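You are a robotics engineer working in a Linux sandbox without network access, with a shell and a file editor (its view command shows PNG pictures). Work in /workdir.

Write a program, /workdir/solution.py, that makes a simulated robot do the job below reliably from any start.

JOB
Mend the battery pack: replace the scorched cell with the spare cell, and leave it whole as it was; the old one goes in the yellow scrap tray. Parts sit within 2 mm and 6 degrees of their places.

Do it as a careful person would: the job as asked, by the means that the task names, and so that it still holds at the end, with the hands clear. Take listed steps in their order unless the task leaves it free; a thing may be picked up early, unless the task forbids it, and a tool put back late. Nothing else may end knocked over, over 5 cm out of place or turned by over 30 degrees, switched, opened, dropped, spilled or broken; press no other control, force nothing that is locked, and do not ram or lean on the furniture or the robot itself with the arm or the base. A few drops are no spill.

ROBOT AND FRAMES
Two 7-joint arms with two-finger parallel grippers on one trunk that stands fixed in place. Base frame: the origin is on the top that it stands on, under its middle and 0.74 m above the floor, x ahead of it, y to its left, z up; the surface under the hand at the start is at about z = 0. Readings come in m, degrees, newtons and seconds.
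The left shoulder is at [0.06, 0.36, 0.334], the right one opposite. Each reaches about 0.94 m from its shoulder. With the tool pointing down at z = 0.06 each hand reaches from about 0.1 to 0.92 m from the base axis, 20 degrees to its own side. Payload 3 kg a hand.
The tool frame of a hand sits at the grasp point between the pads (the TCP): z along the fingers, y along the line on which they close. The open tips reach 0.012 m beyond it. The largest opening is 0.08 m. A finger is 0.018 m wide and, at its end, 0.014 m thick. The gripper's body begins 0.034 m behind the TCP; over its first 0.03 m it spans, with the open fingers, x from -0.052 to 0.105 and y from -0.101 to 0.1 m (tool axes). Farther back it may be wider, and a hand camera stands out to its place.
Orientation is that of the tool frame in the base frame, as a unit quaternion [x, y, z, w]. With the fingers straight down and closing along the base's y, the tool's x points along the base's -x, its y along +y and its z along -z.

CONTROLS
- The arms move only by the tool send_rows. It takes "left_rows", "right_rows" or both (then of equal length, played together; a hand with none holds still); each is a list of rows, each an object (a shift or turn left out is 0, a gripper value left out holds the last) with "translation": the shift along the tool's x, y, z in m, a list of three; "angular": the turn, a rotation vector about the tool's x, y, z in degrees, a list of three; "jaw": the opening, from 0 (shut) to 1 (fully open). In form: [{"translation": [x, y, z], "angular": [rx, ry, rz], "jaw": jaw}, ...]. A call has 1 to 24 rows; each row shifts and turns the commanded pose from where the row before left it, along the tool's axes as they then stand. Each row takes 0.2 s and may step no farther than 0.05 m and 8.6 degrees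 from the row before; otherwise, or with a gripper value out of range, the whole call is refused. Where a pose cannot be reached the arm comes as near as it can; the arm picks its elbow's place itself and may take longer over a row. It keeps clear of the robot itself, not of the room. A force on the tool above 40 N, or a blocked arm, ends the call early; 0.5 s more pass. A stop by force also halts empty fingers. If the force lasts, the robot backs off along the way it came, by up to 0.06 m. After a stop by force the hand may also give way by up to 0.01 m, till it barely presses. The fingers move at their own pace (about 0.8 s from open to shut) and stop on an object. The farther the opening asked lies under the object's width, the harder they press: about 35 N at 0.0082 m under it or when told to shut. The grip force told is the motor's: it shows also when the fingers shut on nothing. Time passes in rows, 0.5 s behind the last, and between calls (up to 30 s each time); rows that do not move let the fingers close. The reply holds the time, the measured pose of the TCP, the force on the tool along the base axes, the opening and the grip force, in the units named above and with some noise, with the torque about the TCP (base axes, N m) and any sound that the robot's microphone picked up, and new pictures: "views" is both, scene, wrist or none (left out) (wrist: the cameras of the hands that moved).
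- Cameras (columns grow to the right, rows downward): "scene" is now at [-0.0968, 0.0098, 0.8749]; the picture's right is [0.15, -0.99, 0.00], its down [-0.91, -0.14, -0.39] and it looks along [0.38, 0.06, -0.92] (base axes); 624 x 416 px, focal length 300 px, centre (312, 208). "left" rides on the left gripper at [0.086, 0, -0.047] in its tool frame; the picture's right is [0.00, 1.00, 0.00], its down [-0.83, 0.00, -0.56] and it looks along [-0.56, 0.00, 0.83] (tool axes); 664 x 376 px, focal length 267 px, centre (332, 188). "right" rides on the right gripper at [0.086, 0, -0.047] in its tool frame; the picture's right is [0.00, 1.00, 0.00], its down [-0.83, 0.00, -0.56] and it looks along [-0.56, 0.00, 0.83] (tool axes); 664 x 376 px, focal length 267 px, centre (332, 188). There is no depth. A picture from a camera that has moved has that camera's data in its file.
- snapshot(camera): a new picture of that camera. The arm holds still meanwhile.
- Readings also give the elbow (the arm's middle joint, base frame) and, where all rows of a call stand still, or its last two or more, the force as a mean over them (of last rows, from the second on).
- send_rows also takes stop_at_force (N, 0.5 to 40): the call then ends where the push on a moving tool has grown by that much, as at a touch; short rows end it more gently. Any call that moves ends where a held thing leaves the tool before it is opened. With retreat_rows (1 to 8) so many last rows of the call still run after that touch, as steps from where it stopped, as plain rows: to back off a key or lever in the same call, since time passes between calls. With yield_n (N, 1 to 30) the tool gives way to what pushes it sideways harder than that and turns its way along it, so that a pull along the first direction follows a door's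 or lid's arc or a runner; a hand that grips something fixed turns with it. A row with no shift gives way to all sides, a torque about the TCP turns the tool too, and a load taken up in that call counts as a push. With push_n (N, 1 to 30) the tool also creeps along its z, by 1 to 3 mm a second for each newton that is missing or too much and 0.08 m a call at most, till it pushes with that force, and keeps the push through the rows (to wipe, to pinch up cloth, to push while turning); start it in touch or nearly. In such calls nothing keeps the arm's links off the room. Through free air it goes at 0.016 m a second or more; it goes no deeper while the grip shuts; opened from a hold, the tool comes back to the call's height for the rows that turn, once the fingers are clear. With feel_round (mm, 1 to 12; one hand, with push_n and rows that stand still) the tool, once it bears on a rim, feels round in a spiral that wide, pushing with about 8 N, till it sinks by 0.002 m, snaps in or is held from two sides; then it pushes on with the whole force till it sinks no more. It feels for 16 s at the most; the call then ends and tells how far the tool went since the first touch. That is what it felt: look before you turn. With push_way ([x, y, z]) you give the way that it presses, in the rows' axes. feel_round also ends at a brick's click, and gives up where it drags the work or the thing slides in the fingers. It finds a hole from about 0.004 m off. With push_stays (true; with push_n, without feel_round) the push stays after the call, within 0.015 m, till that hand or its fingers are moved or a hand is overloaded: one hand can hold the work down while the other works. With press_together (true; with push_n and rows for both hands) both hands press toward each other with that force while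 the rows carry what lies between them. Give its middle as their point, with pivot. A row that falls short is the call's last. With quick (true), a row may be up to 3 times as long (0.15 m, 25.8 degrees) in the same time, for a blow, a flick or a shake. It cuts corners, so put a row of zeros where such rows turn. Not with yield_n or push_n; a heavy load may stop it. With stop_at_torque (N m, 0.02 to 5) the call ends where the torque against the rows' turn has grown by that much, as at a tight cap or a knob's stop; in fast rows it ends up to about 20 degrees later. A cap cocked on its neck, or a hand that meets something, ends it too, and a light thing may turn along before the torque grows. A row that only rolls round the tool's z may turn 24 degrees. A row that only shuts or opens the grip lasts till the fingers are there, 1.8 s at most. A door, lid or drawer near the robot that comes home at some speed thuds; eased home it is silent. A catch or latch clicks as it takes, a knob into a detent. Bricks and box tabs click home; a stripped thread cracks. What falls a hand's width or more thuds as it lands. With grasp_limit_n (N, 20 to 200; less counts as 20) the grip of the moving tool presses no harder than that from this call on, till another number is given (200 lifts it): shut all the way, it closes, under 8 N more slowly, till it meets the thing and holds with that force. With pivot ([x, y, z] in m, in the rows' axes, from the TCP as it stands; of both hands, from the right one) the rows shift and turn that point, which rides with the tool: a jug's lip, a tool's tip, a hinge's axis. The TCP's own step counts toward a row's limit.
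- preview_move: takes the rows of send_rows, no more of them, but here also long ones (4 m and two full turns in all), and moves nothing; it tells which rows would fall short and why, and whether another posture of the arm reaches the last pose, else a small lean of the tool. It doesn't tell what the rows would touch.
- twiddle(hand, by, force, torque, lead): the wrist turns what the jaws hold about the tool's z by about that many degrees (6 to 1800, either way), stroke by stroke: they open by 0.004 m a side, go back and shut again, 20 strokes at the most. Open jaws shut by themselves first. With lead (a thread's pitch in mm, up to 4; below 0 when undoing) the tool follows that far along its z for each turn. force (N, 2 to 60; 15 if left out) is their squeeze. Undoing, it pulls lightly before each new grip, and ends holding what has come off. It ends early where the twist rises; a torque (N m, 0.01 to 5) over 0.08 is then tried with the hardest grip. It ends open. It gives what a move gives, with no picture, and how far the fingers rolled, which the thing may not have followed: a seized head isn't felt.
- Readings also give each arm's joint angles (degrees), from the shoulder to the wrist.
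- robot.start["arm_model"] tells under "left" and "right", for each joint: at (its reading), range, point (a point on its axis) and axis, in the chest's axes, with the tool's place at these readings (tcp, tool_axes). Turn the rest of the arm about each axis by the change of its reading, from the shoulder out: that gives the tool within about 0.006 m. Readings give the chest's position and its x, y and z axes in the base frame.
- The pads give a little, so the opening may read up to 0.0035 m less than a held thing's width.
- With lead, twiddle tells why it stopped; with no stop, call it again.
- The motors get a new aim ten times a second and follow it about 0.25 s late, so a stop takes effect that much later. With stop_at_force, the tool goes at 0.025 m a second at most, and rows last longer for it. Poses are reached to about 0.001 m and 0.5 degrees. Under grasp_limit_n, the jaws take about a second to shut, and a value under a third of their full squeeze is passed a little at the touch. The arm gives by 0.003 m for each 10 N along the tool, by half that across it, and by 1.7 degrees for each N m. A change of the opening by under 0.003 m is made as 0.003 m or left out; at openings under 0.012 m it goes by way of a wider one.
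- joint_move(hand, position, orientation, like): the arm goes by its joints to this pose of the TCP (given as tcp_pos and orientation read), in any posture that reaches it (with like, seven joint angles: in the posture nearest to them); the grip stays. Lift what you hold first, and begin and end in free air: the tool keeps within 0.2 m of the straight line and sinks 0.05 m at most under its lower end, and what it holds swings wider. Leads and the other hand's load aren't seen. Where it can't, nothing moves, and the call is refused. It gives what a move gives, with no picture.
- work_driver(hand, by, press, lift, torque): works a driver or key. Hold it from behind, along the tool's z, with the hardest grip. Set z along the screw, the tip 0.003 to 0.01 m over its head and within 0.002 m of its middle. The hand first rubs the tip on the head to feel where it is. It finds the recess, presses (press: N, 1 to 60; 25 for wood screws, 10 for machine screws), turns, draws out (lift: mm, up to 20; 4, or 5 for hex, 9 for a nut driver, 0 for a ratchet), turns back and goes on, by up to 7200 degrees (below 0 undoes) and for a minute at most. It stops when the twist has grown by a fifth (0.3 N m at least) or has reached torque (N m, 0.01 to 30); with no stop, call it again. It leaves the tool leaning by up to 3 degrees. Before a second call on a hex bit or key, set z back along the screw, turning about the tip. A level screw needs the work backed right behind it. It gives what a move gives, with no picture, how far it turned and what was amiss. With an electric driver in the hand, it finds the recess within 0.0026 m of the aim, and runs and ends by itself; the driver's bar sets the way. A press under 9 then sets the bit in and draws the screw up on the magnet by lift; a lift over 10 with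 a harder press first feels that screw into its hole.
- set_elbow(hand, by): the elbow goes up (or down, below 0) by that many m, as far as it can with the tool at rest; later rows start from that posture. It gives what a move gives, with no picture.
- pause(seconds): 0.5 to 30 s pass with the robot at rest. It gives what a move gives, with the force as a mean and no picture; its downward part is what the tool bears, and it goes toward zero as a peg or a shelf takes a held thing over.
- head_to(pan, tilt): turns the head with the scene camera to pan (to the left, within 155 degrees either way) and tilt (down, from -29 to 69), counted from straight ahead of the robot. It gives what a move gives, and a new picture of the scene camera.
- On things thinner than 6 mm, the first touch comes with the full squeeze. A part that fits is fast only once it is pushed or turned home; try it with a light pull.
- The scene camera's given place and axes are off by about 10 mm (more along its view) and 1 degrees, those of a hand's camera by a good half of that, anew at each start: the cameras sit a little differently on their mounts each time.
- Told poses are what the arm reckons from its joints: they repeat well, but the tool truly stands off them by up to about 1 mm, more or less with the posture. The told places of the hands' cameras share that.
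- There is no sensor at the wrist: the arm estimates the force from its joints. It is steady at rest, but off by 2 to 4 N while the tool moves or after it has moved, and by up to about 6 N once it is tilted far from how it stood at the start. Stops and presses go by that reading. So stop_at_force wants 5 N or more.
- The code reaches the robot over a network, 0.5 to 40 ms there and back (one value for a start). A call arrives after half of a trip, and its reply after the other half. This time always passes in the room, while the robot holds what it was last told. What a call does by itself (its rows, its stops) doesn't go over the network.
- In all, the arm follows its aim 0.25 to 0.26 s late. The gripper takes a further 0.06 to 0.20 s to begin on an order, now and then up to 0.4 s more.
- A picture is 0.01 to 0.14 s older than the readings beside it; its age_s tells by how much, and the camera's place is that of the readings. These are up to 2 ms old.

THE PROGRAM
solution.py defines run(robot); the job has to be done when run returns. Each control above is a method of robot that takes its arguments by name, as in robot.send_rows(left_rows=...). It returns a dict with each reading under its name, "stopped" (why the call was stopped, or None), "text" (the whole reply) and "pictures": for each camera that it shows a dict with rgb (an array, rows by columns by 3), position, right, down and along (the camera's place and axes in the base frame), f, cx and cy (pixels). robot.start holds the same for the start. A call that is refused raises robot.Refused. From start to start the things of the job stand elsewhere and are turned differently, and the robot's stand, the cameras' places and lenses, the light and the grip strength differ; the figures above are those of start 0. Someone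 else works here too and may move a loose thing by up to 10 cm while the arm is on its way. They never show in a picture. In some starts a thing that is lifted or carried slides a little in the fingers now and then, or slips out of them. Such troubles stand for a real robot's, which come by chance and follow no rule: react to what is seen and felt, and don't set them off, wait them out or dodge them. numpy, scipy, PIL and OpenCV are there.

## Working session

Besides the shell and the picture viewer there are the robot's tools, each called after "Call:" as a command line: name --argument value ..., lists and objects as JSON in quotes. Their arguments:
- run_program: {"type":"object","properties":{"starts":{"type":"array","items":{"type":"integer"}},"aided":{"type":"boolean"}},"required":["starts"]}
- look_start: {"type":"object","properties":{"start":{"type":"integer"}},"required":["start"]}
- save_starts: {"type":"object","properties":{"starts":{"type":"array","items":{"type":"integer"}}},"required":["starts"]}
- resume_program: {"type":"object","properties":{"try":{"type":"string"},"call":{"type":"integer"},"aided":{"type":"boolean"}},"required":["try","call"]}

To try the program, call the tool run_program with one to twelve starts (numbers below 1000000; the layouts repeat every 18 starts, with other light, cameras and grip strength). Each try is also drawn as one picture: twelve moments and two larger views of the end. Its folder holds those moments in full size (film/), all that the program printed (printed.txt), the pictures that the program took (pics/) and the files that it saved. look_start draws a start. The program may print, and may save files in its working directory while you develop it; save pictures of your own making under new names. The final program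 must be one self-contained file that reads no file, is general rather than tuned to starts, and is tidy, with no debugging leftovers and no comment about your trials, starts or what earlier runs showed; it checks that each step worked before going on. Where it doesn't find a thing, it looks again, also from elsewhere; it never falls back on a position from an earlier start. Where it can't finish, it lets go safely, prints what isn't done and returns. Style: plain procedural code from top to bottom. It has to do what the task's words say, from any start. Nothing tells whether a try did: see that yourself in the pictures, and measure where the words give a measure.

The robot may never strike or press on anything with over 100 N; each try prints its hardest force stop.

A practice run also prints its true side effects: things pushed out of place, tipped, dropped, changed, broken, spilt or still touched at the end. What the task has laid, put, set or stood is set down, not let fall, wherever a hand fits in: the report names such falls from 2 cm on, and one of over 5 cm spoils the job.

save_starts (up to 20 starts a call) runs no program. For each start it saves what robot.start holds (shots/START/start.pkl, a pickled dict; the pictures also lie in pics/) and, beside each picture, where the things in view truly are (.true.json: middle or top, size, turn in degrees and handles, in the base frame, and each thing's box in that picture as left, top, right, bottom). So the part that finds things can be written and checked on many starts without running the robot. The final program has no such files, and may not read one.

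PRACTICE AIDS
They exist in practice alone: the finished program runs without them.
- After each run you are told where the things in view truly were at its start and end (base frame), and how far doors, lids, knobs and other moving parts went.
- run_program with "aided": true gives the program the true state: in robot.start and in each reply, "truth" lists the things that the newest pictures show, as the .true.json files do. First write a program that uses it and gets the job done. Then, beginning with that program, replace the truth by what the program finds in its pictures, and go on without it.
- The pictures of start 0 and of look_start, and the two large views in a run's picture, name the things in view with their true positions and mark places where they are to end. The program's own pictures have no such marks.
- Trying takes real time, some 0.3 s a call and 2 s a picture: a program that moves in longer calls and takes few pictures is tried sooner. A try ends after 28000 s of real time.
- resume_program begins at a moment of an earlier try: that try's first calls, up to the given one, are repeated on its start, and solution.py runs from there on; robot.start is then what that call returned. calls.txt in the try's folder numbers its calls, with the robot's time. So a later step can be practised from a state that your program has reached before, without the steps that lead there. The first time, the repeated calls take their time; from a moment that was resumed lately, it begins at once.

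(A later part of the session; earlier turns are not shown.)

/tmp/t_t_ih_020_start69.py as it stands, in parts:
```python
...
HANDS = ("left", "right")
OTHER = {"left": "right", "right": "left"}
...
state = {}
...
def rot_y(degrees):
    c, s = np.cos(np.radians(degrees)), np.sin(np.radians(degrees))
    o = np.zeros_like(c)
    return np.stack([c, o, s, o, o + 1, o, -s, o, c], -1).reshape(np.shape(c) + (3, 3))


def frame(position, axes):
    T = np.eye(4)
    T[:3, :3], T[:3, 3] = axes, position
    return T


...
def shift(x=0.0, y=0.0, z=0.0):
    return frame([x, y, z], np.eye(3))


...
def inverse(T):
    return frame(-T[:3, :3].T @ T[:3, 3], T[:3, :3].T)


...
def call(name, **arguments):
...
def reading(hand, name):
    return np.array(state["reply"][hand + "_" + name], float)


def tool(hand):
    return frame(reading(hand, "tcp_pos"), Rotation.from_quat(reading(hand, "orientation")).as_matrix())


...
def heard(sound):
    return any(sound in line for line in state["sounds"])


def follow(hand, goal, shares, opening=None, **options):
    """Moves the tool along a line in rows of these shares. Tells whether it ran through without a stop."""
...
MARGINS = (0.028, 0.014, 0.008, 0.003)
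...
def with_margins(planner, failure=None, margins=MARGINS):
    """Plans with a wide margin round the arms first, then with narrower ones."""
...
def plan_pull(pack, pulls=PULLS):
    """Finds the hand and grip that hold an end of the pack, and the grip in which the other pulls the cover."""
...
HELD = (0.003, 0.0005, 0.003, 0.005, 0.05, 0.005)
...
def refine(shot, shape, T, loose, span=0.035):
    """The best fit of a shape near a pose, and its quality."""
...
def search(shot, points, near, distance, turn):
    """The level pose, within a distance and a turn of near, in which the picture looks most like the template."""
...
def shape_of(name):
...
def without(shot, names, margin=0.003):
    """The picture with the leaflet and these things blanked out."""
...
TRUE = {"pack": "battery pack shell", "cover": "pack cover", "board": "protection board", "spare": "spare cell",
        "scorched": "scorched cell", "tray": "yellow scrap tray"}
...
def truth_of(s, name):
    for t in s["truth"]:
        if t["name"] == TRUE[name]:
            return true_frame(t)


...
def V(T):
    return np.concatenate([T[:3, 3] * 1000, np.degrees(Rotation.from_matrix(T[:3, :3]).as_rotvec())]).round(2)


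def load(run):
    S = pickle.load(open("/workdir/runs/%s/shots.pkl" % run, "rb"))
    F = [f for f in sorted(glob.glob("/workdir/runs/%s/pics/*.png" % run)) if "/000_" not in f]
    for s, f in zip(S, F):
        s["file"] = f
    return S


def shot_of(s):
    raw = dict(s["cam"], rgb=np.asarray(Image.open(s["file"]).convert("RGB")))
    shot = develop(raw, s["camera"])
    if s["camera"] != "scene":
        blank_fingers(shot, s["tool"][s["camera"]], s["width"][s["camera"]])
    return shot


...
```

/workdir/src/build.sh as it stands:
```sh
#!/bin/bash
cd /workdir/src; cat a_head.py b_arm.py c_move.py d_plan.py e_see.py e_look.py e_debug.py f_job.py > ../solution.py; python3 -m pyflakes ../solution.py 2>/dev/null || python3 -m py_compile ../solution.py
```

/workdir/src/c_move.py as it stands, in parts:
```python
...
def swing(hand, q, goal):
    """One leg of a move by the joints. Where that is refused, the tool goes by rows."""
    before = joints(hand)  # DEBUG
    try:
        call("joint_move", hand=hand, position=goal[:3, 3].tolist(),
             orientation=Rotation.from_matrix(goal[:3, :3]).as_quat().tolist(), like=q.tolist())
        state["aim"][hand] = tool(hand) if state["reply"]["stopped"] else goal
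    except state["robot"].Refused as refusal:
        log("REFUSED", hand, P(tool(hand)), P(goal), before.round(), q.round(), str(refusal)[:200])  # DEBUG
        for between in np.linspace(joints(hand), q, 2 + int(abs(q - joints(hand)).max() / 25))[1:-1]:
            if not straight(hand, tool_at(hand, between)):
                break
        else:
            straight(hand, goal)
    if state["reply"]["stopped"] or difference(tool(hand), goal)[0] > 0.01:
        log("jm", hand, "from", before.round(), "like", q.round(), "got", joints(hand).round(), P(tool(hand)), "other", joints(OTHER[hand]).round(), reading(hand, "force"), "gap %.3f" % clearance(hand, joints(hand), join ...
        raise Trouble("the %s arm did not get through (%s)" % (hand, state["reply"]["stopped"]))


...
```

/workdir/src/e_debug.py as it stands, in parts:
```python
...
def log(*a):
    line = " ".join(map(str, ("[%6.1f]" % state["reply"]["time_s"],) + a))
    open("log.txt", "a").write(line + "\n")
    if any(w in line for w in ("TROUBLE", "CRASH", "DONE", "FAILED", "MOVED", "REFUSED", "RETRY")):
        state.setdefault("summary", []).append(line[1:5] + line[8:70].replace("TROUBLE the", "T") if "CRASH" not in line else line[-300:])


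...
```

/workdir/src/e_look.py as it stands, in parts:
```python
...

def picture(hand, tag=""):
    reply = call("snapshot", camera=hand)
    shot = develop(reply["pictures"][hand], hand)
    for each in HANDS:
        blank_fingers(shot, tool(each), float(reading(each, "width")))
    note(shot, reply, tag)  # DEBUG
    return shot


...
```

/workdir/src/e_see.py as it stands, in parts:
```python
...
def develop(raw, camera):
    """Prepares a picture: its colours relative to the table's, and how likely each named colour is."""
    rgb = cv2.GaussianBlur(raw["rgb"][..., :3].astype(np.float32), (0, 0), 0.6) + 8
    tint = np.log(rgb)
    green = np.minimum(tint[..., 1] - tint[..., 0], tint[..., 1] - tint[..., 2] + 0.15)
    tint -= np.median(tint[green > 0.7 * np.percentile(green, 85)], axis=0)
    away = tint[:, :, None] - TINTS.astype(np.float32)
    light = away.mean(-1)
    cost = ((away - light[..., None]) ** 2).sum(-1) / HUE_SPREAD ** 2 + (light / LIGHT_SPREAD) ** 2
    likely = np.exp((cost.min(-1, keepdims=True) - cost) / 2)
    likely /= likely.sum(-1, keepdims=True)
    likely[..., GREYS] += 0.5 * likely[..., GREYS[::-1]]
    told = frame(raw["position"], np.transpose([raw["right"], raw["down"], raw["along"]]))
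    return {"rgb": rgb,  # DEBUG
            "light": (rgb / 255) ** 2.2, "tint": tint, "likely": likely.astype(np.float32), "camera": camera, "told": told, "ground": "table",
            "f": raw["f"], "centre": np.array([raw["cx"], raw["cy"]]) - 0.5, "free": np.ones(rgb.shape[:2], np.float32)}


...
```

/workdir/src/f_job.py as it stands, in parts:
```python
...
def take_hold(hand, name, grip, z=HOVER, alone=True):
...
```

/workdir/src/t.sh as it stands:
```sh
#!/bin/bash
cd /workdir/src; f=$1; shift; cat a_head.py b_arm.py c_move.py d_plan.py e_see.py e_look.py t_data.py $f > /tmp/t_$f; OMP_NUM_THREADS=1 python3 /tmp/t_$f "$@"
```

```bash
cd /workdir/src && cat > t_ih.py <<'E'
# in-hand fits: tight against loose
import os
FIRM=(0.001,0.0007,0.0001,0.001,0.001,0.005)
for r in sys.argv[1:]:
  for n,s in enumerate(load(r)):
    if not s["tag"].startswith("carry"): continue
    name=s["tag"].split()[1]; hand=s["camera"]
    state.update(s["state"]); state.setdefault("astray",set())
    T=truth_of(s,name)
    if T is None: continue
    sh=without(shot_of(s),())
    ex=s["tool"][hand]@state["in hand"]
    shape=shape_of(name)
    tight=refine(sh,shape,ex,FIRM,0.003)
    fits=[]
    for z, pitch in ((0, 0), (-0.003, 0), (0.003, 0), (-0.006, 0), (-0.002, 8), (-0.002, -8)):
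        fits.append(refine(sh, shape, ex @ frame((0, 0, z), rot_y(pitch)), HELD))
        if fits[-1][1] > 0.7: break
    loose=max(fits,key=lambda f:f[1])
    tt=[t for t in s["truth"] if t["name"]==TRUE[name]][0]
    f=lambda F:"%5.1f %5.1f %5.1f %5.1f"%tuple(V(inverse(T)@F)[[0,1,2,4]])
    print(r[2:3]+r[9:],n,name,"prior",f(ex),"| tight %.2f"%tight[1],f(tight[0]),"| loose %.2f"%loose[1],f(loose[0]),"tilt",tt["tilt"] if name in("cover","board","pack") else "")
E
ls ../runs | grep "02[04]_" | xargs -P 8 -n 1 sh -c 'cp t_ih.py t_ih_$0.py; ./t.sh t_ih_$0.py $0 > /tmp/ih_$0.txt 2>&1; rm t_ih_$0.py'; cat /tmp/ih_02*.txt > /tmp/ih_all.txt; awk '$18-$11>0.1 || $11<0.5' /tmp/ih_all.txt | sort -k3,3 -s | cut -c1-150; python3 - <<'E'
import numpy as np
rows=[l.split() for l in open('/tmp/ih_all.txt')]
for n in ("cover","board","spare","scorched","pack"):
    R=[r for r in rows if r[2]==n and float(r[10])>0.45 and float(r[17])-float(r[10])<0.2]
    for nm,i in (("prior",4),("tight",11),("loose",18)):
        A=np.array([[float(v) for v in r[i:i+4]] for r in R])
        print(n,len(R),nm,A.mean(0).round(2),A.std(0).round(2))
E
```

```text
068 22 board prior   0.5   0.7  -1.0   0.1 | tight 0.61   0.5  -0.9  -0.9   0.1 | loose 0.99   0.3  -0.8   0.0   0.1 tilt 0
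071 33 board prior  -1.0  -0.2  -1.1   0.0 | tight 0.67  -0.5   0.3  -1.0  -0.0 | loose 0.81  -0.6   0.3  -0.6  -0.2 tilt 0
073 19 board prior   1.0  -0.9  -0.8   0.1 | tight 0.61   1.4  -1.2  -0.7   0.1 | loose 0.89   1.2  -1.3   0.2  -0.1 tilt 1
078 19 board prior   0.5   0.7  -0.4   0.1 | tight 0.64   0.7   1.3  -0.4   0.1 | loose 0.76   0.6   1.3   0.1  -0.3 tilt 4
078 33 board prior  -0.4  -0.2   1.3  -0.1 | tight 0.41  -0.8   0.9   1.2  -0.1 | loose 0.84  -0.4   0.6   0.4  -0.3 tilt 0
466 24 board prior   1.0  -0.5   0.9  -0.0 | tight 0.46  -1.3  -1.5   0.8   0.0 | loose 0.91   0.8  -1.2  -0.7  -0.6 tilt 0
466 37 board prior   0.1  -0.5   1.8  -0.2 | tight 0.36  -0.5  -1.2   1.8  -0.2 | loose 0.87   0.4  -0.7  -0.8  -0.3 tilt 0
468 35 board prior  -0.1   0.1   0.4  -0.1 | tight 0.76  -0.0  -1.3   0.3  -0.1 | loose 0.91   0.1  -1.4  -0.1   0.1 tilt 0
066 50 cover prior  -0.7  -1.0  -2.1   0.1 | tight 0.29   1.8  -0.9  -2.1   0.1 | loose 0.53  11.0  -1.7   0.0  -0.5 tilt 4
066 52 cover prior  11.3  -1.9   0.2  -0.1 | tight 0.00  11.4  -1.7   0.2  -0.1 | loose 0.76  -0.1  -1.8   0.1   3.6 tilt 4
067 50 cover prior   0.1  -0.1  -0.5  -0.6 | tight 0.00   0.1  -0.0  -0.5  -0.6 | loose 0.66  -1.1  -0.0  -0.2   4.5 tilt 4
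071 38 cover prior  -0.9  -0.0  -0.2  -0.2 | tight 0.62  -2.0   0.1  -0.3  -0.2 | loose 0.77  -1.2   0.2  -1.0  -0.3 tilt 0
078 43 cover prior  -0.1   0.4   0.3   0.3 | tight 0.54  -1.2   0.4   0.2   0.3 | loose 0.68  -0.1   0.5   0.1  -0.6 tilt 2
466 16 cover prior  -1.2  -0.8  15.8  -0.1 | tight 0.03  -1.2  -0.7  15.8  -0.1 | loose 0.63   1.1  -0.8  -0.6  -6.8 tilt 8
466 17 cover prior   0.1  -0.9  -0.0   0.0 | tight 0.68   0.2  -0.8  -0.0   0.0 | loose 0.91   0.8  -1.0  -0.4  -0.7 tilt 2
467 43 cover prior  -2.2   0.4   0.7   0.7 | tight 0.49  -4.8   0.4   0.7   0.7 | loose 0.67   1.2   0.6   0.0  -3.9 tilt 4
470 37 cover prior   0.3  -0.8  -0.3   0.4 | tight 0.55   0.4  -0.6  -0.3   0.4 | loose 0.68   1.0  -0.9  -0.9   0.5 tilt 0
475 42 cover prior   0.4   0.5  -0.3  -0.2 | tight 0.62   0.3   1.4  -0.4  -0.2 | loose 0.73  -0.3   1.4  -1.1  -0.1 tilt 0
067 26 scorched prior  -0.2  -0.2  -0.2  -0.3 | tight 0.47   0.3   0.2  -0.2  -0.3 | loose 0.51  -1.6   0.3  -2.9   7.5 tilt 
069 26 scorched prior   1.6  -0.2  -0.2  -0.2 | tight 0.69   1.2  -0.6  -0.2  -0.2 | loose 0.79   1.7  -0.6   0.0  -1.2 tilt 
070 23 scorched prior   0.3  -0.1  -0.3   0.3 | tight 0.67  -0.4  -1.2  -0.3   0.3 | loose 0.81   0.1  -1.0  -0.4  -0.9 tilt 
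070 28 scorched prior   0.8  -0.4   0.0  -0.1 | tight 0.68   1.6  -0.1   0.0  -0.1 | loose 0.82   1.5  -0.2  -0.1   0.5 tilt 
074 33 scorched prior  -0.4   1.5   0.5  -0.5 | tight 0.00  -0.4   0.2   0.5  -0.5 | loose 0.71 -14.1   1.0  -0.2   1.1 tilt 
077 26 scorched prior  -0.6  -0.3  -0.4   0.2 | tight 0.71   0.1   0.8  -0.4   0.2 | loose 0.82  -1.6   0.7  -3.4   8.3 tilt 
078 23 scorched prior   0.5  -0.7   0.3  -0.2 | tight 0.63   1.2  -0.0   0.3  -0.2 | loose 0.82   0.1  -0.0  -2.4   6.4 tilt 
467 26 scorched prior   0.2   0.3  -0.0   0.0 | tight 0.43  -0.1   0.4  -0.0   0.0 | loose 0.61  -1.8   0.4  -3.0   8.0 tilt 
473 23 scorched prior   0.6  -0.1   0.5   0.2 | tight 0.57  -1.9  -0.5   0.5   0.2 | loose 0.76  -1.4  -0.5   0.6  -0.7 tilt 
475 26 scorched prior  -0.3   0.9   0.1  -0.1 | tight 0.69  -2.1   0.5   0.1  -0.1 | loose 0.81   0.1   0.4  -3.2  -9.7 tilt 
476 23 scorched prior   1.0  -0.2  -0.2   0.0 | tight 0.65  -1.0  -0.9  -0.2   0.0 | loose 0.76  -0.1  -1.1   0.7  -0.4 tilt 
476 26 scorched prior   0.1  -0.5   0.3   0.1 | tight 0.47   0.8  -0.2   0.3   0.1 | loose 0.52   0.4  -0.2   2.5  -4.9 tilt 
476 33 scorched prior   0.6  -0.7   0.1   0.5 | tight 0.16   0.7  -1.5   0.1   0.5 | loose 0.91 -13.7  -0.4   0.8   0.1 tilt 
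066 37 spare prior   1.0  -0.9  -1.0   0.1 | tight 0.52   1.7  -1.1  -1.0   0.1 | loose 0.71   1.0  -1.2   0.8  -1.4 tilt 
067 35 spare prior  -1.0  -0.7   0.2   0.0 | tight 0.55  -0.8  -0.7   0.2  -0.0 | loose 0.78   1.4  -0.8   1.7  -1.5 tilt 
069 31 spare prior  -0.7  -0.4  -0.3   0.1 | tight 0.66   0.8   0.3  -0.2   0.0 | loose 0.79   0.9   0.1  -0.1  -0.5 tilt 
071 28 spare prior  -0.2  -0.7  -0.8   0.1 | tight 0.57   0.3  -0.1  -0.8   0.0 | loose 0.83   0.5   0.0  -0.5  -0.9 tilt 
078 28 spare prior  -0.9   0.1  -0.3   0.1 | tight 0.47   0.1   0.8  -0.3   0.1 | loose 0.53   0.0   0.8   0.3  -0.6 tilt 
466 21 spare prior   1.4  -0.8   0.1   0.1 | tight 0.69   1.5  -0.8   0.1   0.1 | loose 0.88   1.9  -0.8   0.0  -0.8 tilt 
467 31 spare prior   0.5  -0.0   0.0   0.0 | tight 0.70   1.1   0.2   0.1  -0.0 | loose 0.90   1.1   0.1   0.2  -0.7 tilt 
468 31 spare prior   1.5   0.0   9.2   0.1 | tight 0.14   4.0   0.1   9.2   0.1 | loose 0.80  -0.1  -1.2   0.6  -0.7 tilt 
473 28 spare prior   1.0  -0.2  -1.1  -0.0 | tight 0.56   1.6  -0.2  -1.1  -0.0 | loose 0.68   1.4  -0.2   0.9  -2.4 tilt 
475 34 spare prior  -0.9  -0.6  -0.3   0.0 | tight 0.38   0.0   0.5  -0.3   0.0 | loose 0.69   2.0   0.8   0.4  -1.6 tilt 
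cover 41 prior [ 0.3  -0.2  -0.07  0.  ] [0.73 0.58 0.39 0.2 ]
cover 41 tight [ 0.1  -0.21 -0.1   0.01] [1.07 0.68 0.39 0.21]
cover 41 loose [ 0.24 -0.21 -0.26 -0.05] [0.79 0.69 0.43 0.69]
board 30 prior [ 0.43 -0.12 -0.26 -0.01] [0.65 0.61 0.4  0.09]
board 30 tight [ 0.53 -0.05 -0.26 -0.02] [0.62 0.84 0.36 0.09]
board 30 loose [ 0.54 -0.06 -0.24 -0.03] [0.6  0.84 0.31 0.16]
spare 14 prior [ 0.14 -0.24 -0.18  0.02] [1.03 0.48 0.48 0.12]
spare 14 tight [ 0.96 -0.04 -0.17  0.01] [0.66 0.66 0.47 0.12]
spare 14 loose [ 1.13 -0.07  0.48 -1.3 ] [0.59 0.66 0.6  0.82]
scorched 45 prior [-0.55 -0.12 -0.03  0.  ] [2.92 0.77 1.28 0.19]
scorched 45 tight [-0.86 -0.18 -0.03  0.  ] [2.97 0.86 1.28 0.19]
scorched 45 loose [-0.76 -0.22 -0.27  0.29] [2.94 0.87 1.84 2.9 ]
pack 14 prior [-0.22 -0.11 -0.18  0.01] [0.51 0.72 0.32 0.09]
pack 14 tight [ 0.    0.17 -0.27  0.01] [0.57 0.83 0.3  0.1 ]
pack 14 loose [ 0.01  0.12 -0.42  0.05] [0.56 0.78 0.32 0.09]
```

```bash
cd /workdir && python3 - <<'E'
import re,glob,numpy as np
res={}
for f in sorted(glob.glob('runs/02[04]_*/log.txt')):
    L=open(f).read().split('\n')
    for i,(a,b) in enumerate(zip(L,L[1:])):
        m=re.search(r'carry (\w+) : (\w+) q',a); m2=re.search(r'carry (\w+) : pack q',b)
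        if m and m2 and m.group(1)==m.group(2)!='pack' and 'err' in a and 'err' in b:
            g=lambda s,k:np.array([float(v) for v in re.search(k+r' \[([^\]]*)\]',s).group(1).replace('|','').split()])
            d,e,dp,ep=g(a,' d'),g(a,'err'),g(b,' d'),g(b,'err')
            if abs(ep[:2]).max()>4 or abs(d[:3]).max()>4: continue
            if abs(e[5])>90: continue
            res.setdefault(m.group(1),[]).append(np.r_[(e-ep)[:2],(e-d-ep)[:2],(e-d/2-ep)[:2],(e-d-ep+dp)[:2],(e-ep+dp)[:2]])
for n,v in res.items():
    v=np.array(v); print(n,len(v),'fit | prior | mean | prior vs old pack | fit vs old pack'); print(' mean',v.mean(0).round(1)); print(' rms ',np.sqrt((v**2).mean(0)).round(1)); print(' max ',abs(v).max(0).round(1))
E
```

```text
spare 14 fit | prior | mean | prior vs old pack | fit vs old pack
 mean [ 0.5 -0.1 -0.7 -0.4 -0.1 -0.2 -0.4 -0.3  0.8  0. ]
 rms  [1.  0.5 1.1 0.7 0.7 0.5 1.4 1.1 1.2 1. ]
 max  [1.7 1.  1.5 1.6 1.4 1.  2.7 2.6 2.  1.9]
board 16 fit | prior | mean | prior vs old pack | fit vs old pack
 mean [-0.1 -0.1 -0.2 -0.2 -0.1 -0.2  0.5 -0.2  0.6 -0.1]
 rms  [0.4 0.7 0.5 1.1 0.4 0.9 0.8 1.  0.9 0.5]
 max  [0.9 1.6 1.  2.9 1.  2.2 1.5 1.7 1.4 1.6]
cover 22 fit | prior | mean | prior vs old pack | fit vs old pack
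 mean [-0.2 -0.4 -0.  -0.5 -0.1 -0.5  0.  -0.6 -0.2 -0.5]
 rms  [0.8 1.  0.7 1.1 0.7 1.  1.  1.3 1.2 1.1]
 max  [2.3 2.4 1.6 2.4 1.6 2.4 3.3 3.1 3.1 3.1]
```

```bash
cd /workdir/src && mkdir -p old/v3 && cp a_head.py b_arm.py c_move.py d_plan.py e_see.py e_look.py e_debug.py f_job.py old/v3/ && python3 - <<'E'
import re
for f in ("a_head.py","c_move.py","e_see.py","e_look.py","f_job.py","d_plan.py"):
    s=open(f).read()
    s=s.replace('''    return {"rgb": rgb,  # DEBUG
            "light": (rgb / 255) ** 2.2, "tint": tint, "likely": likely.astype(np.float32), "camera": camera, "told": told, "ground": "table",
            "f": raw["f"], "centre": np.array([raw["cx"], raw["cy"]]) - 0.5, "free": np.ones(rgb.shape[:2], np.float32)}''',
'''    return {"light": (rgb / 255) ** 2.2, "tint": tint, "likely": likely.astype(np.float32), "ground": "table",
            "camera": camera, "told": told, "f": raw["f"], "centre": np.array([raw["cx"], raw["cy"]]) - 0.5,
            "free": np.ones(rgb.shape[:2], np.float32)}''')
    s="".join(l for l in s.splitlines(True) if not l.rstrip().endswith("# DEBUG"))
    s=re.sub(r'picture\(hand, "[a-z ]+"( \+ name)?\)','picture(hand)',s)
    s=s.replace('def picture(hand, tag=""):','def picture(hand):').replace("Refused as refusal:","Refused:")
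    open(f,"w").write(s)
E
grep -n "DEBUG\|log(" a_head.py b_arm.py c_move.py d_plan.py e_see.py e_look.py f_job.py; sed -n '/^def go_to_joints/,/^def park/p' c_move.py; sed -n '/^def picture/,/^def without/p' e_look.py
```

```text
e_see.py:104:    tint = np.log(rgb)
f_job.py:370:                    log("STEP", step.__name__)
f_job.py:376:                    log("TROUBLE", trouble)
f_job.py:378:                log("FAILED")
f_job.py:382:        log("DONE")
f_job.py:385:        log("CRASH", traceback.format_exc())
def go_to_joints(hand, end, goal, load=()):
    for _ in range(3):
        path = route(hand, joints(hand), end, joints(OTHER[hand]), load)
        if path is not None:
            for q in path[:-1]:
                swing(hand, q, tool_at(hand, q))
            return swing(hand, end, goal)
    raise Trouble("there is no clear way for the %s hand" % hand)


def park(hand):
def picture(hand):
    reply = call("snapshot", camera=hand)
    shot = develop(reply["pictures"][hand], hand)
    for each in HANDS:
        blank_fingers(shot, tool(each), float(reading(each, "width")))
    return shot


def without(shot, names, margin=0.003):
```

Call:
run_program --starts '[66,76,80,81,82,83,84,85]' --aided true

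```text
start 66: the program ran to its end; ended at 265 s after 181 calls; force stops 0; side effects: none; picture: runs/026_start66/film.png
truly, at the start (base frame, m): battery pack shell middle [0.277, 0.078, 0.016], turned -113.0 degrees; spare cell middle [0.207, -0.212, 0.009], turned -153.0 degrees; pack cover middle [0.277, 0.078, 0.02], turned -113.0 degrees; scrap top [0.312, 0.337, 0.004], turned -73.0 degrees; leaflet middle [0.515, 0.217, 0.133], turned -94.0 degrees; yellow scrap tray middle [0.312, 0.337, 0.013], turned -73.0 degrees
truly, at the end (base frame, m): battery pack shell middle [0.273, 0.077, 0.016], turned -113.0 degrees; lithium cell middle [0.301, 0.144, 0.012], turned -113.0 degrees; spare cell middle [0.274, 0.078, 0.012], turned -113.0 degrees; lithium cell middle [0.245, 0.012, 0.012], turned -113.0 degrees; protection board middle [0.274, 0.077, 0.025], turned -113.0 degrees; pack cover middle [0.273, 0.077, 0.02], turned -113.0 degrees; scorched cell middle [0.308, 0.337, 0.013], turned -75.0 degrees; scrap top [0.312, 0.337, 0.004], turned -73.0 degrees; leaflet middle [0.515, 0.217, 0.133], turned -94.0 degrees
258 The pack is mended.

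start 76: the program ran to its end; ended at 354 s after 204 calls; force stops 0; side effects: none; picture: runs/026_start76/film.png
truly, at the start (base frame, m): battery pack shell middle [0.278, 0.081, 0.016], turned -96.0 degrees; spare cell middle [0.165, -0.091, 0.009], turned 15.0 degrees; pack cover middle [0.278, 0.081, 0.02], turned -96.0 degrees; scrap top [0.209, 0.307, 0.004], turned -97.0 degrees; leaflet middle [0.514, 0.077, 0.133], turned -93.0 degrees; yellow scrap tray middle [0.209, 0.307, 0.013], turned -97.0 degrees
truly, at the end (base frame, m): battery pack shell middle [0.276, 0.078, 0.016], turned -96.0 degrees; pack cover middle [0.276, 0.078, 0.02], turned -96.0 degrees; scorched cell middle [0.207, 0.287, 0.013], turned 23.0 degrees; scrap top [0.209, 0.307, 0.004], turned -97.0 degrees
351 The pack is mended.

start 80: the program ran to its end; ended at 247 s after 168 calls; force stops 0; side effects: none; picture: runs/026_start80/film.png
truly, at the start (base frame, m): battery pack shell middle [0.292, 0.027, 0.016], turned -93.0 degrees; spare cell middle [0.142, 0.034, 0.009], turned 176.0 degrees; pack cover middle [0.292, 0.027, 0.02], turned -93.0 degrees; scrap top [0.386, 0.305, 0.004], turned -52.0 degrees; leaflet middle [0.582, -0.013, 0.133], turned -92.0 degrees; yellow scrap tray middle [0.386, 0.305, 0.013], turned -52.0 degrees; spare cell rest middle [0.278, -0.165, 0.003], turned -90.0 degrees
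truly, at the end (base frame, m): battery pack shell middle [0.294, 0.024, 0.016], turned -93.0 degrees; spare cell middle [0.294, 0.023, 0.012], turned -93.0 degrees; pack cover middle [0.294, 0.024, 0.02], turned -93.0 degrees; scorched cell middle [0.385, 0.304, 0.013], turned -53.0 degrees; scrap top [0.386, 0.305, 0.004], turned -52.0 degrees
240 The pack is mended.

start 81: the program ran to its end; ended at 912 s after 674 calls; force stops 0; side effects: none; picture: runs/026_start81/film.png
truly, at the start (base frame, m): battery pack shell middle [0.343, 0.071, 0.016], turned -102.0 degrees; spare cell middle [0.195, -0.075, 0.009], turned 122.0 degrees; pack cover middle [0.343, 0.071, 0.02], turned -102.0 degrees; scrap top [0.287, 0.31, 0.004], turned -87.0 degrees; leaflet middle [0.522, 0.1, 0.133], turned -94.0 degrees; yellow scrap tray middle [0.287, 0.31, 0.013], turned -87.0 degrees; spare cell rest middle [0.278, -0.165, 0.003], turned -90.0 degrees
truly, at the end (base frame, m): battery pack shell middle [0.319, 0.091, 0.016], turned -99.0 degrees; spare cell middle [0.195, -0.075, 0.009], turned 122.0 degrees; pack cover middle [0.319, 0.091, 0.019], turned -99.0 degrees; scrap top [0.287, 0.31, 0.004], turned -87.0 degrees
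122 cover does not come off. | 172 cover does not come off. | 223 cover does not come off. | 274 cover does not come off. | 324 cover does not come off. | 375 cover does not come off. | 428 cover does not come off. | 480 cover does not come off. | 531 cover does not come off. | 583 cover does not come off. | 635 cover does not come off. | 686 cover does not come off. | 740 cover does not come off. | 792 cover does not come off. | 844 cover does not come off. | 896 cover does not come off. | 896 take cover off; take board off; put scorched cel

start 82: the program ran to its end; ended at 427 s after 269 calls; force stops 0; side effects: none; picture: runs/026_start82/film.png
truly, at the start (base frame, m): battery pack shell middle [0.144, 0.029, 0.016], turned -108.0 degrees; spare cell middle [0.301, 0.091, 0.009], turned -134.0 degrees; pack cover middle [0.144, 0.029, 0.02], turned -108.0 degrees; scrap top [0.311, -0.064, 0.004], turned -77.0 degrees; leaflet middle [0.518, 0.101, 0.133], turned -90.0 degrees; spare cell rest middle [0.278, -0.215, 0.003], turned -90.0 degrees; yellow scrap tray middle [0.311, -0.064, 0.013], turned -77.0 degrees
truly, at the end (base frame, m): battery pack shell middle [0.144, 0.03, 0.016], turned -108.0 degrees; lithium cell middle [0.167, 0.099, 0.012], turned -108.0 degrees; protection board middle [0.143, 0.03, 0.025], turned -109.0 degrees; pack cover middle [0.144, 0.03, 0.02], turned -108.0 degrees; scorched cell middle [0.307, -0.06, 0.013], turned -79.0 degrees; scrap top [0.311, -0.064, 0.004], turned -77.0 degrees
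260 cover moved | 260 cover has moved. | 292 pack is not where it was. | 339 pack is not where it was. | 422 The pack is mended.

start 83: the program ran to its end; ended at 340 s after 221 calls; force stops 0; side effects: none; picture: runs/026_start83/film.png
truly, at the start (base frame, m): battery pack shell middle [0.171, 0.087, 0.016], turned -115.0 degrees; spare cell middle [0.291, -0.034, 0.009], turned 119.0 degrees; pack cover middle [0.171, 0.087, 0.02], turned -115.0 degrees; scrap top [0.316, 0.196, 0.004], turned -95.0 degrees; leaflet middle [0.602, 0.145, 0.133], turned -85.0 degrees
truly, at the end (base frame, m): battery pack shell middle [0.171, 0.076, 0.016], turned -115.0 degrees; pack cover middle [0.171, 0.076, 0.02], turned -115.0 degrees; scorched cell middle [0.316, 0.199, 0.013], turned -94.0 degrees; scrap top [0.316, 0.196, 0.004], turned -95.0 degrees
203 spare could not be lifted (stopped in row 9 (rig | 335 The pack is mended.

start 84: the program ran to its end; ended at 268 s after 180 calls; force stops 0; side effects: none; picture: runs/026_start84/film.png
truly, at the start (base frame, m): battery pack shell middle [0.277, 0.078, 0.016], turned -113.0 degrees; pack cover middle [0.277, 0.078, 0.02], turned -113.0 degrees; scrap top [0.312, 0.337, 0.004], turned -73.0 degrees; leaflet middle [0.515, 0.217, 0.133], turned -94.0 degrees; yellow scrap tray middle [0.312, 0.337, 0.013], turned -73.0 degrees
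truly, at the end (base frame, m): battery pack shell middle [0.276, 0.076, 0.016], turned -113.0 degrees; lithium cell middle [0.305, 0.142, 0.012], turned -113.0 degrees; spare cell middle [0.276, 0.076, 0.012], turned -113.0 degrees; lithium cell middle [0.249, 0.009, 0.012], turned -113.0 degrees; protection board middle [0.276, 0.075, 0.025], turned -113.0 degrees; pack cover middle [0.276, 0.076, 0.02], turned -113.0 degrees; leaflet middle [0.515, 0.217, 0.133], turned -94.0 degrees
261 The pack is mended.

start 85: the program ran to its end; ended at 330 s after 211 calls; force stops 0; side effects: none; picture: runs/026_start85/film.png
truly, at the start (base frame, m): battery pack shell middle [0.201, 0.1, 0.016], turned -102.0 degrees; spare cell middle [0.181, -0.101, 0.009], turned 155.0 degrees; pack cover middle [0.201, 0.1, 0.02], turned -102.0 degrees; scrap top [0.382, 0.089, 0.004], turned 146.0 degrees; leaflet middle [0.616, 0.066, 0.133], turned -92.0 degrees
truly, at the end (base frame, m): battery pack shell middle [0.233, 0.103, 0.016], turned -102.0 degrees; lithium cell middle [0.248, 0.174, 0.012], turned -102.0 degrees; spare cell middle [0.233, 0.104, 0.012], turned -102.0 degrees; lithium cell middle [0.218, 0.033, 0.012], turned -102.0 degrees; protection board middle [0.233, 0.103, 0.025], turned -102.0 degrees; pack cover middle [0.233, 0.103, 0.02], turned -102.0 degrees; scorched cell middle [0.383, 0.092, 0.013], turned -35.0 degrees; scrap top [0.382, 0.089, 0.004], turned 146.0 degrees
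282 cover could not be lifted (stopped in row 7 (rig | 327 The pack is mended.
```

```bash
cd /workdir && sed -n '/^\[  6/,/^\[ 17[0-9]/p' runs/026_start81/log.txt | cut -c1-200 | head -50; echo; sed -n '/^\[ 26/,/^\[ 3[5-9]/p' runs/026_start82/log.txt | cut -c1-220 | grep -v "survey\|leaflet" | head -50
```

```text
[  66.0] see #12 right hover : pack s0.49 r0.94 (0.3427 0.0724 0.0000 -101.6) d [0.5 0.4 0.0 | 0.0 0.0 0.1] err [-1.3 -0.6 -0.5 | 0.0 0.0 0.4] tilt 0  
[  67.6] see #13 right take_hold : pack s0.43 r1.00 (0.3425 0.0719 0.0000 -101.6) d [0.6 -0.1 0.0 | 0.0 0.0 0.1] err [-0.7 -0.7 -0.5 | 0.0 0.0 0.4] tilt 0  
[  71.9] feel right (0.3385 0.0523 0.0150 -101.6) 8.0000 0.0030 -> 0.0000 [-1.2 -1.2  0.9]
[  73.0] take_hold right pack (0.0200 0.0000 0.0150 0.0) -> None 0.0336 35.6 N at (0.3384 0.0520 0.0151 -101.6)
[  75.3]    >> send_rows heard: pop
[  75.3] held #14 right lift : pack r0.64 d [0.0 -1.4 -0.2 | 0.0 -0.0 -0.2] err [-0.5 -1.5 -0.2 | 0.0 -0.0 0.2] tilt 0  
[  75.3] set_down right pack (0.3300 0.0800 0.0000 -101.7)
[  76.3] held #15 right carry_and_look : pack r0.74 d [0.1 -0.2 -0.2 | -0.0 -0.0 -0.0] err [-0.8 -1.1 -0.1 | 0.0 -0.1 0.2] tilt 0  
[  80.9] feel right (0.3275 0.0599 0.0154 -101.5) -> 0.0000 [ 0.  -1.5 -1.4]
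[  82.0]    >> send_rows heard: snap
[  89.8] see #16 right hover : pack s0.69 r0.97 (0.3300 0.0791 0.0000 -101.7) d [1.1 0.2 0.0 | 0.0 0.0 0.1] err [0.1 -1.0 -0.5 | 0.0 0.0 0.3] tilt 0  
[  91.4] see #17 right take_hold : pack s0.60 r0.96 (0.3304 0.0792 0.0000 -101.8) d [-0.2 0.4 0.0 | 0.0 0.0 -0.1] err [-0.1 -0.6 -0.5 | 0.0 0.0 0.2] tilt 0  
[  95.1] feel right (0.3057 -0.0396 0.0220 78.2) 8.0000 0.0030 -> 0.0000 [ 0.4 -0.5  1.3]
[  96.8] take_hold right pack (0.1214 0.0000 0.0220 -180.0) -> None 0.0336 36.3 N at (0.3057 -0.0393 0.0221 78.2)
[ 101.6] see #18 left hover : pack s0.42 r0.94 (0.3301 0.0791 0.0000 -101.8) d [0.2 -0.3 0.0 | 0.0 0.0 -0.0] err [0.1 -0.9 -0.5 | 0.0 0.0 0.2] tilt 0  
[ 102.9] see #19 left take_hold : pack s0.37 r0.93 (0.3302 0.0793 0.0000 -101.9) d [-0.2 0.0 0.0 | 0.0 0.0 -0.2] err [-0.1 -0.8 -0.5 | 0.0 0.0 0.1] tilt 0  
[ 106.5] feel left (0.3257 0.0578 0.0250 -101.9) 8.0000 0.0030 -> 0.0000 [0.8 3.8 0.8]
[ 108.1] take_hold left pack (0.0220 0.0000 0.0250 0.0) 0.0650 False -> None 0.0336 36.0 N at (0.3258 0.0577 0.0251 -101.8)
[ 122.0] PRINT While about to take the cover off: the cover does not come off.
[ 122.0] recover
[ 136.5] find_leaflet #20 -> True (0.4250 0.1100 0.0000 -93.9)
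[ 136.5] see #20 right survey : pack s0.67 r1.00 (0.3291 0.0819 0.0000 -101.7)  err [-1.4 -2.3 -0.5 | 0.0 0.0 0.3] tilt 0  
[ 136.5] see #20 right survey : spare s0.69 r0.89 (0.1934 -0.0737 0.0000 122.1)  err [2.0 0.6 0.0 | 0.0 0.0 0.1] tilt 0  
[ 136.5] see #20 right survey : tray s0.73 (0.2850 0.3125 0.0000 -87.8)    
[ 136.5] survey -> <> 
[ 141.2] see #21 right hover : pack s0.68 r0.97 r0.97 (0.3300 0.0805 0.0000 -101.7) d [1.1 1.2 0.0 | 0.0 0.0 0.0] err [-0.3 -1.1 -0.5 | 0.0 0.0 0.3] tilt 0  
[ 143.0] see #22 right take_hold : pack s0.61 r0.96 (0.3299 0.0805 0.0000 -101.7) d [0.0 -0.1 0.0 | 0.0 0.0 -0.0] err [-0.3 -1.2 -0.5 | 0.0 0.0 0.3] tilt 0  
[ 146.8] feel right (0.3053 -0.0383 0.0220 78.3) 8.0000 0.0030 -> 0.0000 [-0.2 -1.4  0.1]
[ 147.9] take_hold right pack (0.1214 0.0000 0.0220 -180.0) -> None 0.0336 35.7 N at (0.3051 -0.0385 0.0217 78.3)
[ 152.7] see #23 left hover : pack s0.41 r0.94 (0.3290 0.0802 0.0000 -101.9) d [0.5 -0.7 0.0 | 0.0 0.0 -0.2] err [0.0 -1.0 -0.5 | 0.0 0.0 0.1] tilt 0  
[ 154.0] see #24 left take_hold : pack s0.38 r0.93 (0.3298 0.0806 0.0000 -101.9) d [-0.5 0.7 0.0 | 0.0 0.0 0.0] err [-0.5 -0.3 -0.5 | 0.0 0.0 0.1] tilt 0  
[ 157.7] feel left (0.3253 0.0590 0.0250 -101.9) 8.0000 0.0030 -> 0.0000 [1.6 1.5 1.1]
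[ 159.1] take_hold left pack (0.0220 0.0000 0.0250 0.0) 0.0650 False -> None 0.0336 36.0 N at (0.3254 0.0592 0.0251 -101.8)
[ 172.2] PRINT While about to take the cover off: the cover does not come off.

[ 260.6] see #40 left take_hold : cover s0.53 r0.72 r0.12 (0.1847 -0.1992 0.0000 -68.0) d [39.0 12.8 0.0 | 0.0 0.0 -0.2] err [-0.8 0.0 -0.5 | 0.0 0.0 -0.0] tilt 0 MOVED 
[ 260.6] PRINT While about to snap the cover on: the cover has moved.
[ 260.6] recover
[ 270.9] pick left cover (-0.0200 0.0000 0.0180 -180.0)
[ 281.6] see #42 left hover : cover s0.46 r0.98 (0.1843 -0.1990 0.0000 -68.1) d [0.7 -0.1 0.0 | 0.0 0.0 0.1] err [-1.2 -0.3 -0.5 | 0.0 0.0 -0.1] tilt 0  
[ 283.2] see #43 left take_hold : cover s0.49 r0.99 (0.1843 -0.1991 0.0000 -68.1) d [0.1 -0.0 0.0 | 0.0 0.0 0.0] err [-1.1 -0.3 -0.5 | 0.0 0.0 -0.1] tilt 0  
[ 287.4] feel left (0.1768 -0.1806 0.0180 111.9) 8.0000 0.0030 -> 0.0000 [1.  1.9 2. ]
[ 288.5] take_hold left cover (-0.0200 0.0000 0.0180 -180.0) -> None 0.0335 36.3 N at (0.1767 -0.1807 0.0168 111.8)
[ 290.8] held #44 left lift : cover r0.76 d [-0.2 -0.2 -0.2 | 0.0 0.0 0.1] err [-1.5 0.1 -0.3 | 0.0 0.0 -0.0] tilt 0  
[ 292.7] held #45 left carry_and_look : cover r0.70 d [-0.1 -0.3 -0.1 | 0.0 -0.0 -0.1] err [-1.4 -0.6 0.4 | 0.1 0.0 -0.4] tilt 0  
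[ 292.7] see #45 left carry_and_look : pack s0.09 r0.00 r0.17 (0.1900 0.0605 -0.0001 -88.6) d [0.6 0.0 -0.1 | 0.0 -0.0 -0.0] err [-0.5 0.0 -0.6 | 0.0 -0.0 0.4] tilt 0  NOT FOUND
[ 292.7] PRINT While about to snap the cover on: the pack is not where it was.
[ 292.7] recover
[ 295.1] put_aside left
[ 295.1] set_down left cover (0.3100 0.1600 0.0000 -68.4)
[ 296.4] held #46 left carry_and_look : cover r0.75 d [0.0 0.2 -0.1 | 0.0 -0.0 0.1] err [-1.4 0.2 -0.2 | 0.0 -0.2 -0.3] tilt 0  
[ 301.0] feel left (0.3029 0.1784 0.0172 111.4) -> 0.0000 [1.9 0.5 2.9]
[ 313.3] pick right cover (-0.0200 0.0000 0.0170 0.0)
[ 318.5] see #48 right hover : cover s0.60 r0.77 (0.3110 0.1595 0.0000 -68.7) d [0.6 0.7 0.0 | 0.0 0.0 -0.1] err [-0.1 1.1 -0.5 | 0.0 0.0 0.3] tilt 0  
[ 320.1] see #49 right take_hold : cover s0.58 r0.79 (0.3108 0.1593 0.0000 -68.6) d [0.1 -0.2 0.0 | 0.0 0.0 0.1] err [-0.0 0.9 -0.5 | 0.0 0.0 0.4] tilt 0  
[ 324.2] feel right (0.3035 0.1780 0.0170 -68.6) 8.0000 0.0030 -> 0.0000 [ 1.1 -1.4 -0.7]
[ 325.6] take_hold right cover (-0.0200 0.0000 0.0170 0.0) -> None 0.0335 35.9 N at (0.3032 0.1776 0.0166 -68.7)
[ 327.7] held #50 right lift : cover r0.75 d [-0.2 0.1 -0.1 | 0.0 -0.0 -0.2] err [-0.4 0.6 -0.4 | 0.0 -0.0 0.3] tilt 0  
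[ 339.1] held #51 right carry_and_look : cover r0.82 d [0.0 -0.3 -0.0 | 0.0 -0.0 0.1] err [-0.1 0.2 -0.2 | 0.0 -0.0 0.4] tilt 0  
[ 339.1] see #51 right carry_and_look : pack s0.19 r0.44 (0.1881 0.0614 0.0005 -90.5) d [-0.0 -1.3 0.5 | -0.0 0.1 -1.9] err [-1.4 -1.9 0.0 | -0.0 0.1 -1.5] tilt 0  NOT FOUND
[ 339.1] PRINT While about to snap the cover on: the pack is not where it was.
[ 339.1] recover
[ 340.9] put_aside right
[ 340.9] set_down right cover (0.2700 0.1600 0.0000 -88.6)
[ 342.3] held #52 right carry_and_look : cover r0.81 d [-0.1 -0.3 -0.0 | 0.0 -0.0 -0.1] err [-0.9 0.5 -0.5 | 0.0 -0.0 0.3] tilt 0  
[ 346.9] feel right (0.2695 0.1794 0.0168 -88.5) -> 0.0000 [ 0.9 -2.4 -1.7]
```

View /workdir/runs/026_start81/film.png

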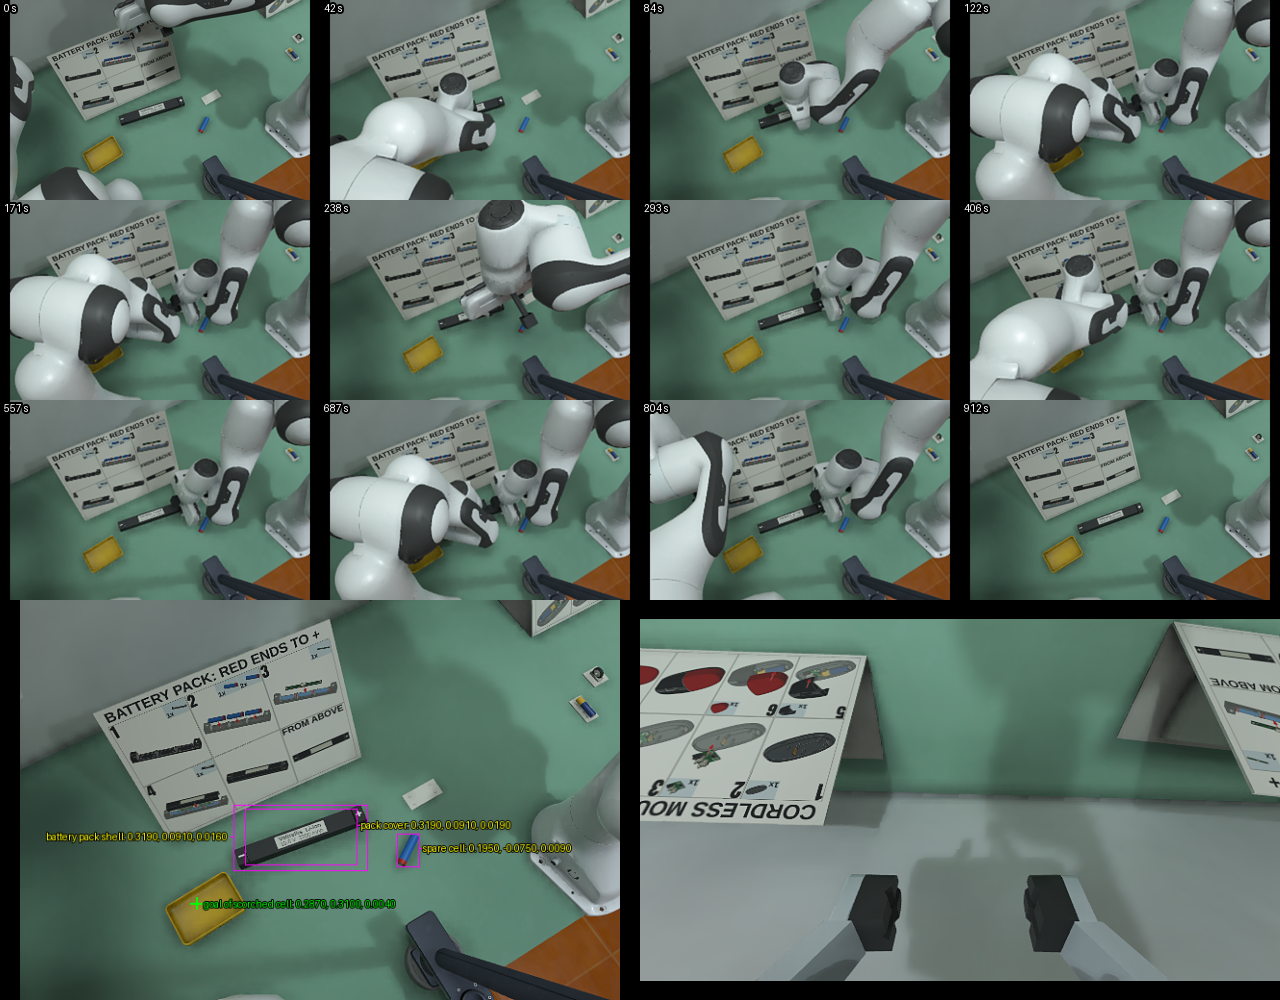

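```bash
cd /workdir && grep -n " 10[6-9]\.\| 7[2-9]\.\| 8[0-3]\." runs/026_start81/calls.txt; grep -H "heard" runs/026_start8[0-5]/log.txt runs/024_start{67,75}/log.txt | cut -c6-90 | head -40
cat > src/x_pull.py <<'E'


def run(robot):
    state.clear()
    state.update(robot=robot, reply=robot.start, sounds=[])
    state["aim"] = {hand: tool(hand) for hand in HANDS}
    holder, puller = "right", "left"
    follow(holder, shift(z=-0.006) @ state["aim"][holder], [1, 1, 1])
    for _ in range(12):
        follow(puller, shift(z=0.002) @ state["aim"][puller], [1, 1])
        print(tool(puller)[2, 3].round(4), reading(puller, "force"), tool(holder)[2, 3].round(4), reading(holder, "force"), state["sounds"])
        if -reading(puller, "force")[2] > 50: break
    call("snapshot", camera=holder); call("snapshot", camera=puller)
E
src/build.sh x_pull.py
```

```text
43:43 73.0 s send_rows
44:44 75.3 s send_rows
45:45 75.3 s snapshot
46:46 76.3 s send_rows
47:47 76.3 s snapshot
48:48 77.2 s send_rows
49:49 80.9 s send_rows
50:50 82.0 s send_rows
67:67 106.5 s send_rows
68:68 108.1 s send_rows
69:69 109.2 s send_rows
026_start80/log.txt:[  83.2]    >> send_rows heard: pop
026_start80/log.txt:[ 237.0]    >> send_rows heard: snap
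026_start81/log.txt:[  75.3]    >> send_rows heard: pop
026_start81/log.txt:[  82.0]    >> send_rows heard: snap
026_start82/log.txt:[ 115.5]    >> send_rows heard: pop
026_start82/log.txt:[ 392.1]    >> send_rows heard: snap
026_start83/log.txt:[ 113.8]    >> send_rows heard: pop
026_start83/log.txt:[ 303.2]    >> send_rows heard: snap
026_start84/log.txt:[  80.5]    >> send_rows heard: pop
026_start84/log.txt:[ 257.8]    >> send_rows heard: snap
026_start85/log.txt:[ 110.3]    >> send_rows heard: pop
026_start85/log.txt:[ 323.5]    >> send_rows heard: snap
024_start67/log.txt:[ 114.1]    >> send_rows heard: pop
024_start67/log.txt:[ 358.9]    >> send_rows heard: snap
024_start75/log.txt:[ 113.7]    >> send_rows heard: pop
024_start75/log.txt:[ 297.4]    >> send_rows heard: snap
```

Call:
resume_program --try "026_start81" --call 68 --aided true

```text
start 81: the program ran to its end; ended at 120 s after 15 calls; force stops 0; side effects: pk shell is still touched; pk cover is still touched; picture: runs/027_start81/film.png
truly, at the start (base frame, m): battery pack shell middle [0.343, 0.071, 0.016], turned -102.0 degrees; spare cell middle [0.195, -0.075, 0.009], turned 122.0 degrees; pack cover middle [0.343, 0.071, 0.02], turned -102.0 degrees; scrap top [0.287, 0.31, 0.004], turned -87.0 degrees; leaflet middle [0.522, 0.1, 0.133], turned -94.0 degrees; yellow scrap tray middle [0.287, 0.31, 0.013], turned -87.0 degrees; spare cell rest middle [0.278, -0.165, 0.003], turned -90.0 degrees
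truly, at the end (base frame, m): battery pack shell middle [0.331, 0.08, 0.04], turned -102.0 degrees; lithium cell middle [0.344, 0.15, 0.05], turned -102.0 degrees; spare cell middle [0.195, -0.075, 0.009], turned 122.0 degrees; protection board middle [0.33, 0.079, 0.049], turned -101.0 degrees; pack cover middle [0.33, 0.079, 0.044], turned -102.0 degrees; spare cell rest middle [0.278, -0.165, 0.003], turned -90.0 degrees; leaflet middle [0.522, 0.1, 0.133], turned -94.0 degrees; yellow scrap tray middle [0.287, 0.31, 0.013], turned -87.0 degrees
0.0253 [ 0.1  2.9 -5.3] 0.0221 [-1.9 -3.6 13.8] []
0.0261 [ 0.9  2.6 -8.9] 0.0221 [-2.9 -4.8 17.3] []
0.0273 [  2.6   3.4 -12.7] 0.0222 [-2.5 -5.  17.4] []
0.0289 [  3.    3.4 -12.4] 0.0223 [-3.  -5.3 17.3] []
0.0312 [  1.    1.  -12.9] 0.0223 [-2.4 -4.8 17.3] []
0.0338 [  1.6   2.4 -12.6] 0.0223 [-2.4 -4.6 17.9] []
0.0355 [  1.1   1.2 -14.6] 0.0224 [-1.7 -3.8 17.2] []
0.0373 [  1.2   0.9 -14.2] 0.0224 [-1.1 -3.  16.7] []
0.0402 [  2.    0.7 -14.3] 0.0224 [-1.5 -3.  18.2] []
0.0415 [  1.5   0.6 -13.3] 0.0225 [-1.  -2.2 16.7] []
0.0442 [  1.9  -0.2 -12.3] 0.0225 [-0.5 -1.2 16.5] []
0.0458 [  2.7  -0.2 -11.9] 0.0225 [-0.5 -1.1 16.5] []
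```

```bash
cd /workdir && tail -3 runs/026_start80/calls.txt
cat > src/x_pull.py <<'E'


def run(robot):
    import pickle
    s = pickle.load(open("/workdir/runs/026_start80/shots.pkl", "rb"))[-1]["state"]
    state.clear()
    state.update(s)
    state.update(robot=robot, reply=robot.start, sounds=[], chance=np.random.default_rng(0))
    state["aim"] = {hand: tool(hand) for hand in HANDS}
    holder, hold, pull = with_margins(lambda: plan_pull(state["at"]["pack"]), "the hands cannot both reach the pack", MARGINS[1:])
    puller = OTHER[holder]
    print(holder, hold[0, 3], pull[0, 3])
    take_hold(holder, "pack", hold)
    take_hold(puller, "pack", pull, 0.065, False)
    follow(holder, shift(z=-0.006) @ state["aim"][holder], [1, 1, 1])
    for _ in range(7):
        follow(puller, shift(z=0.002) @ state["aim"][puller], [1, 1])
        print(tool(puller)[2, 3].round(4), reading(puller, "force"), tool(holder)[2, 3].round(4), reading(holder, "force"), state["sounds"])
        if -reading(puller, "force")[2] > 50 or heard("pop"): break
E
src/build.sh x_pull.py
```

```text
166 240.9 s send_rows
167 240.9 s snapshot
168 246.5 s joint_move
```

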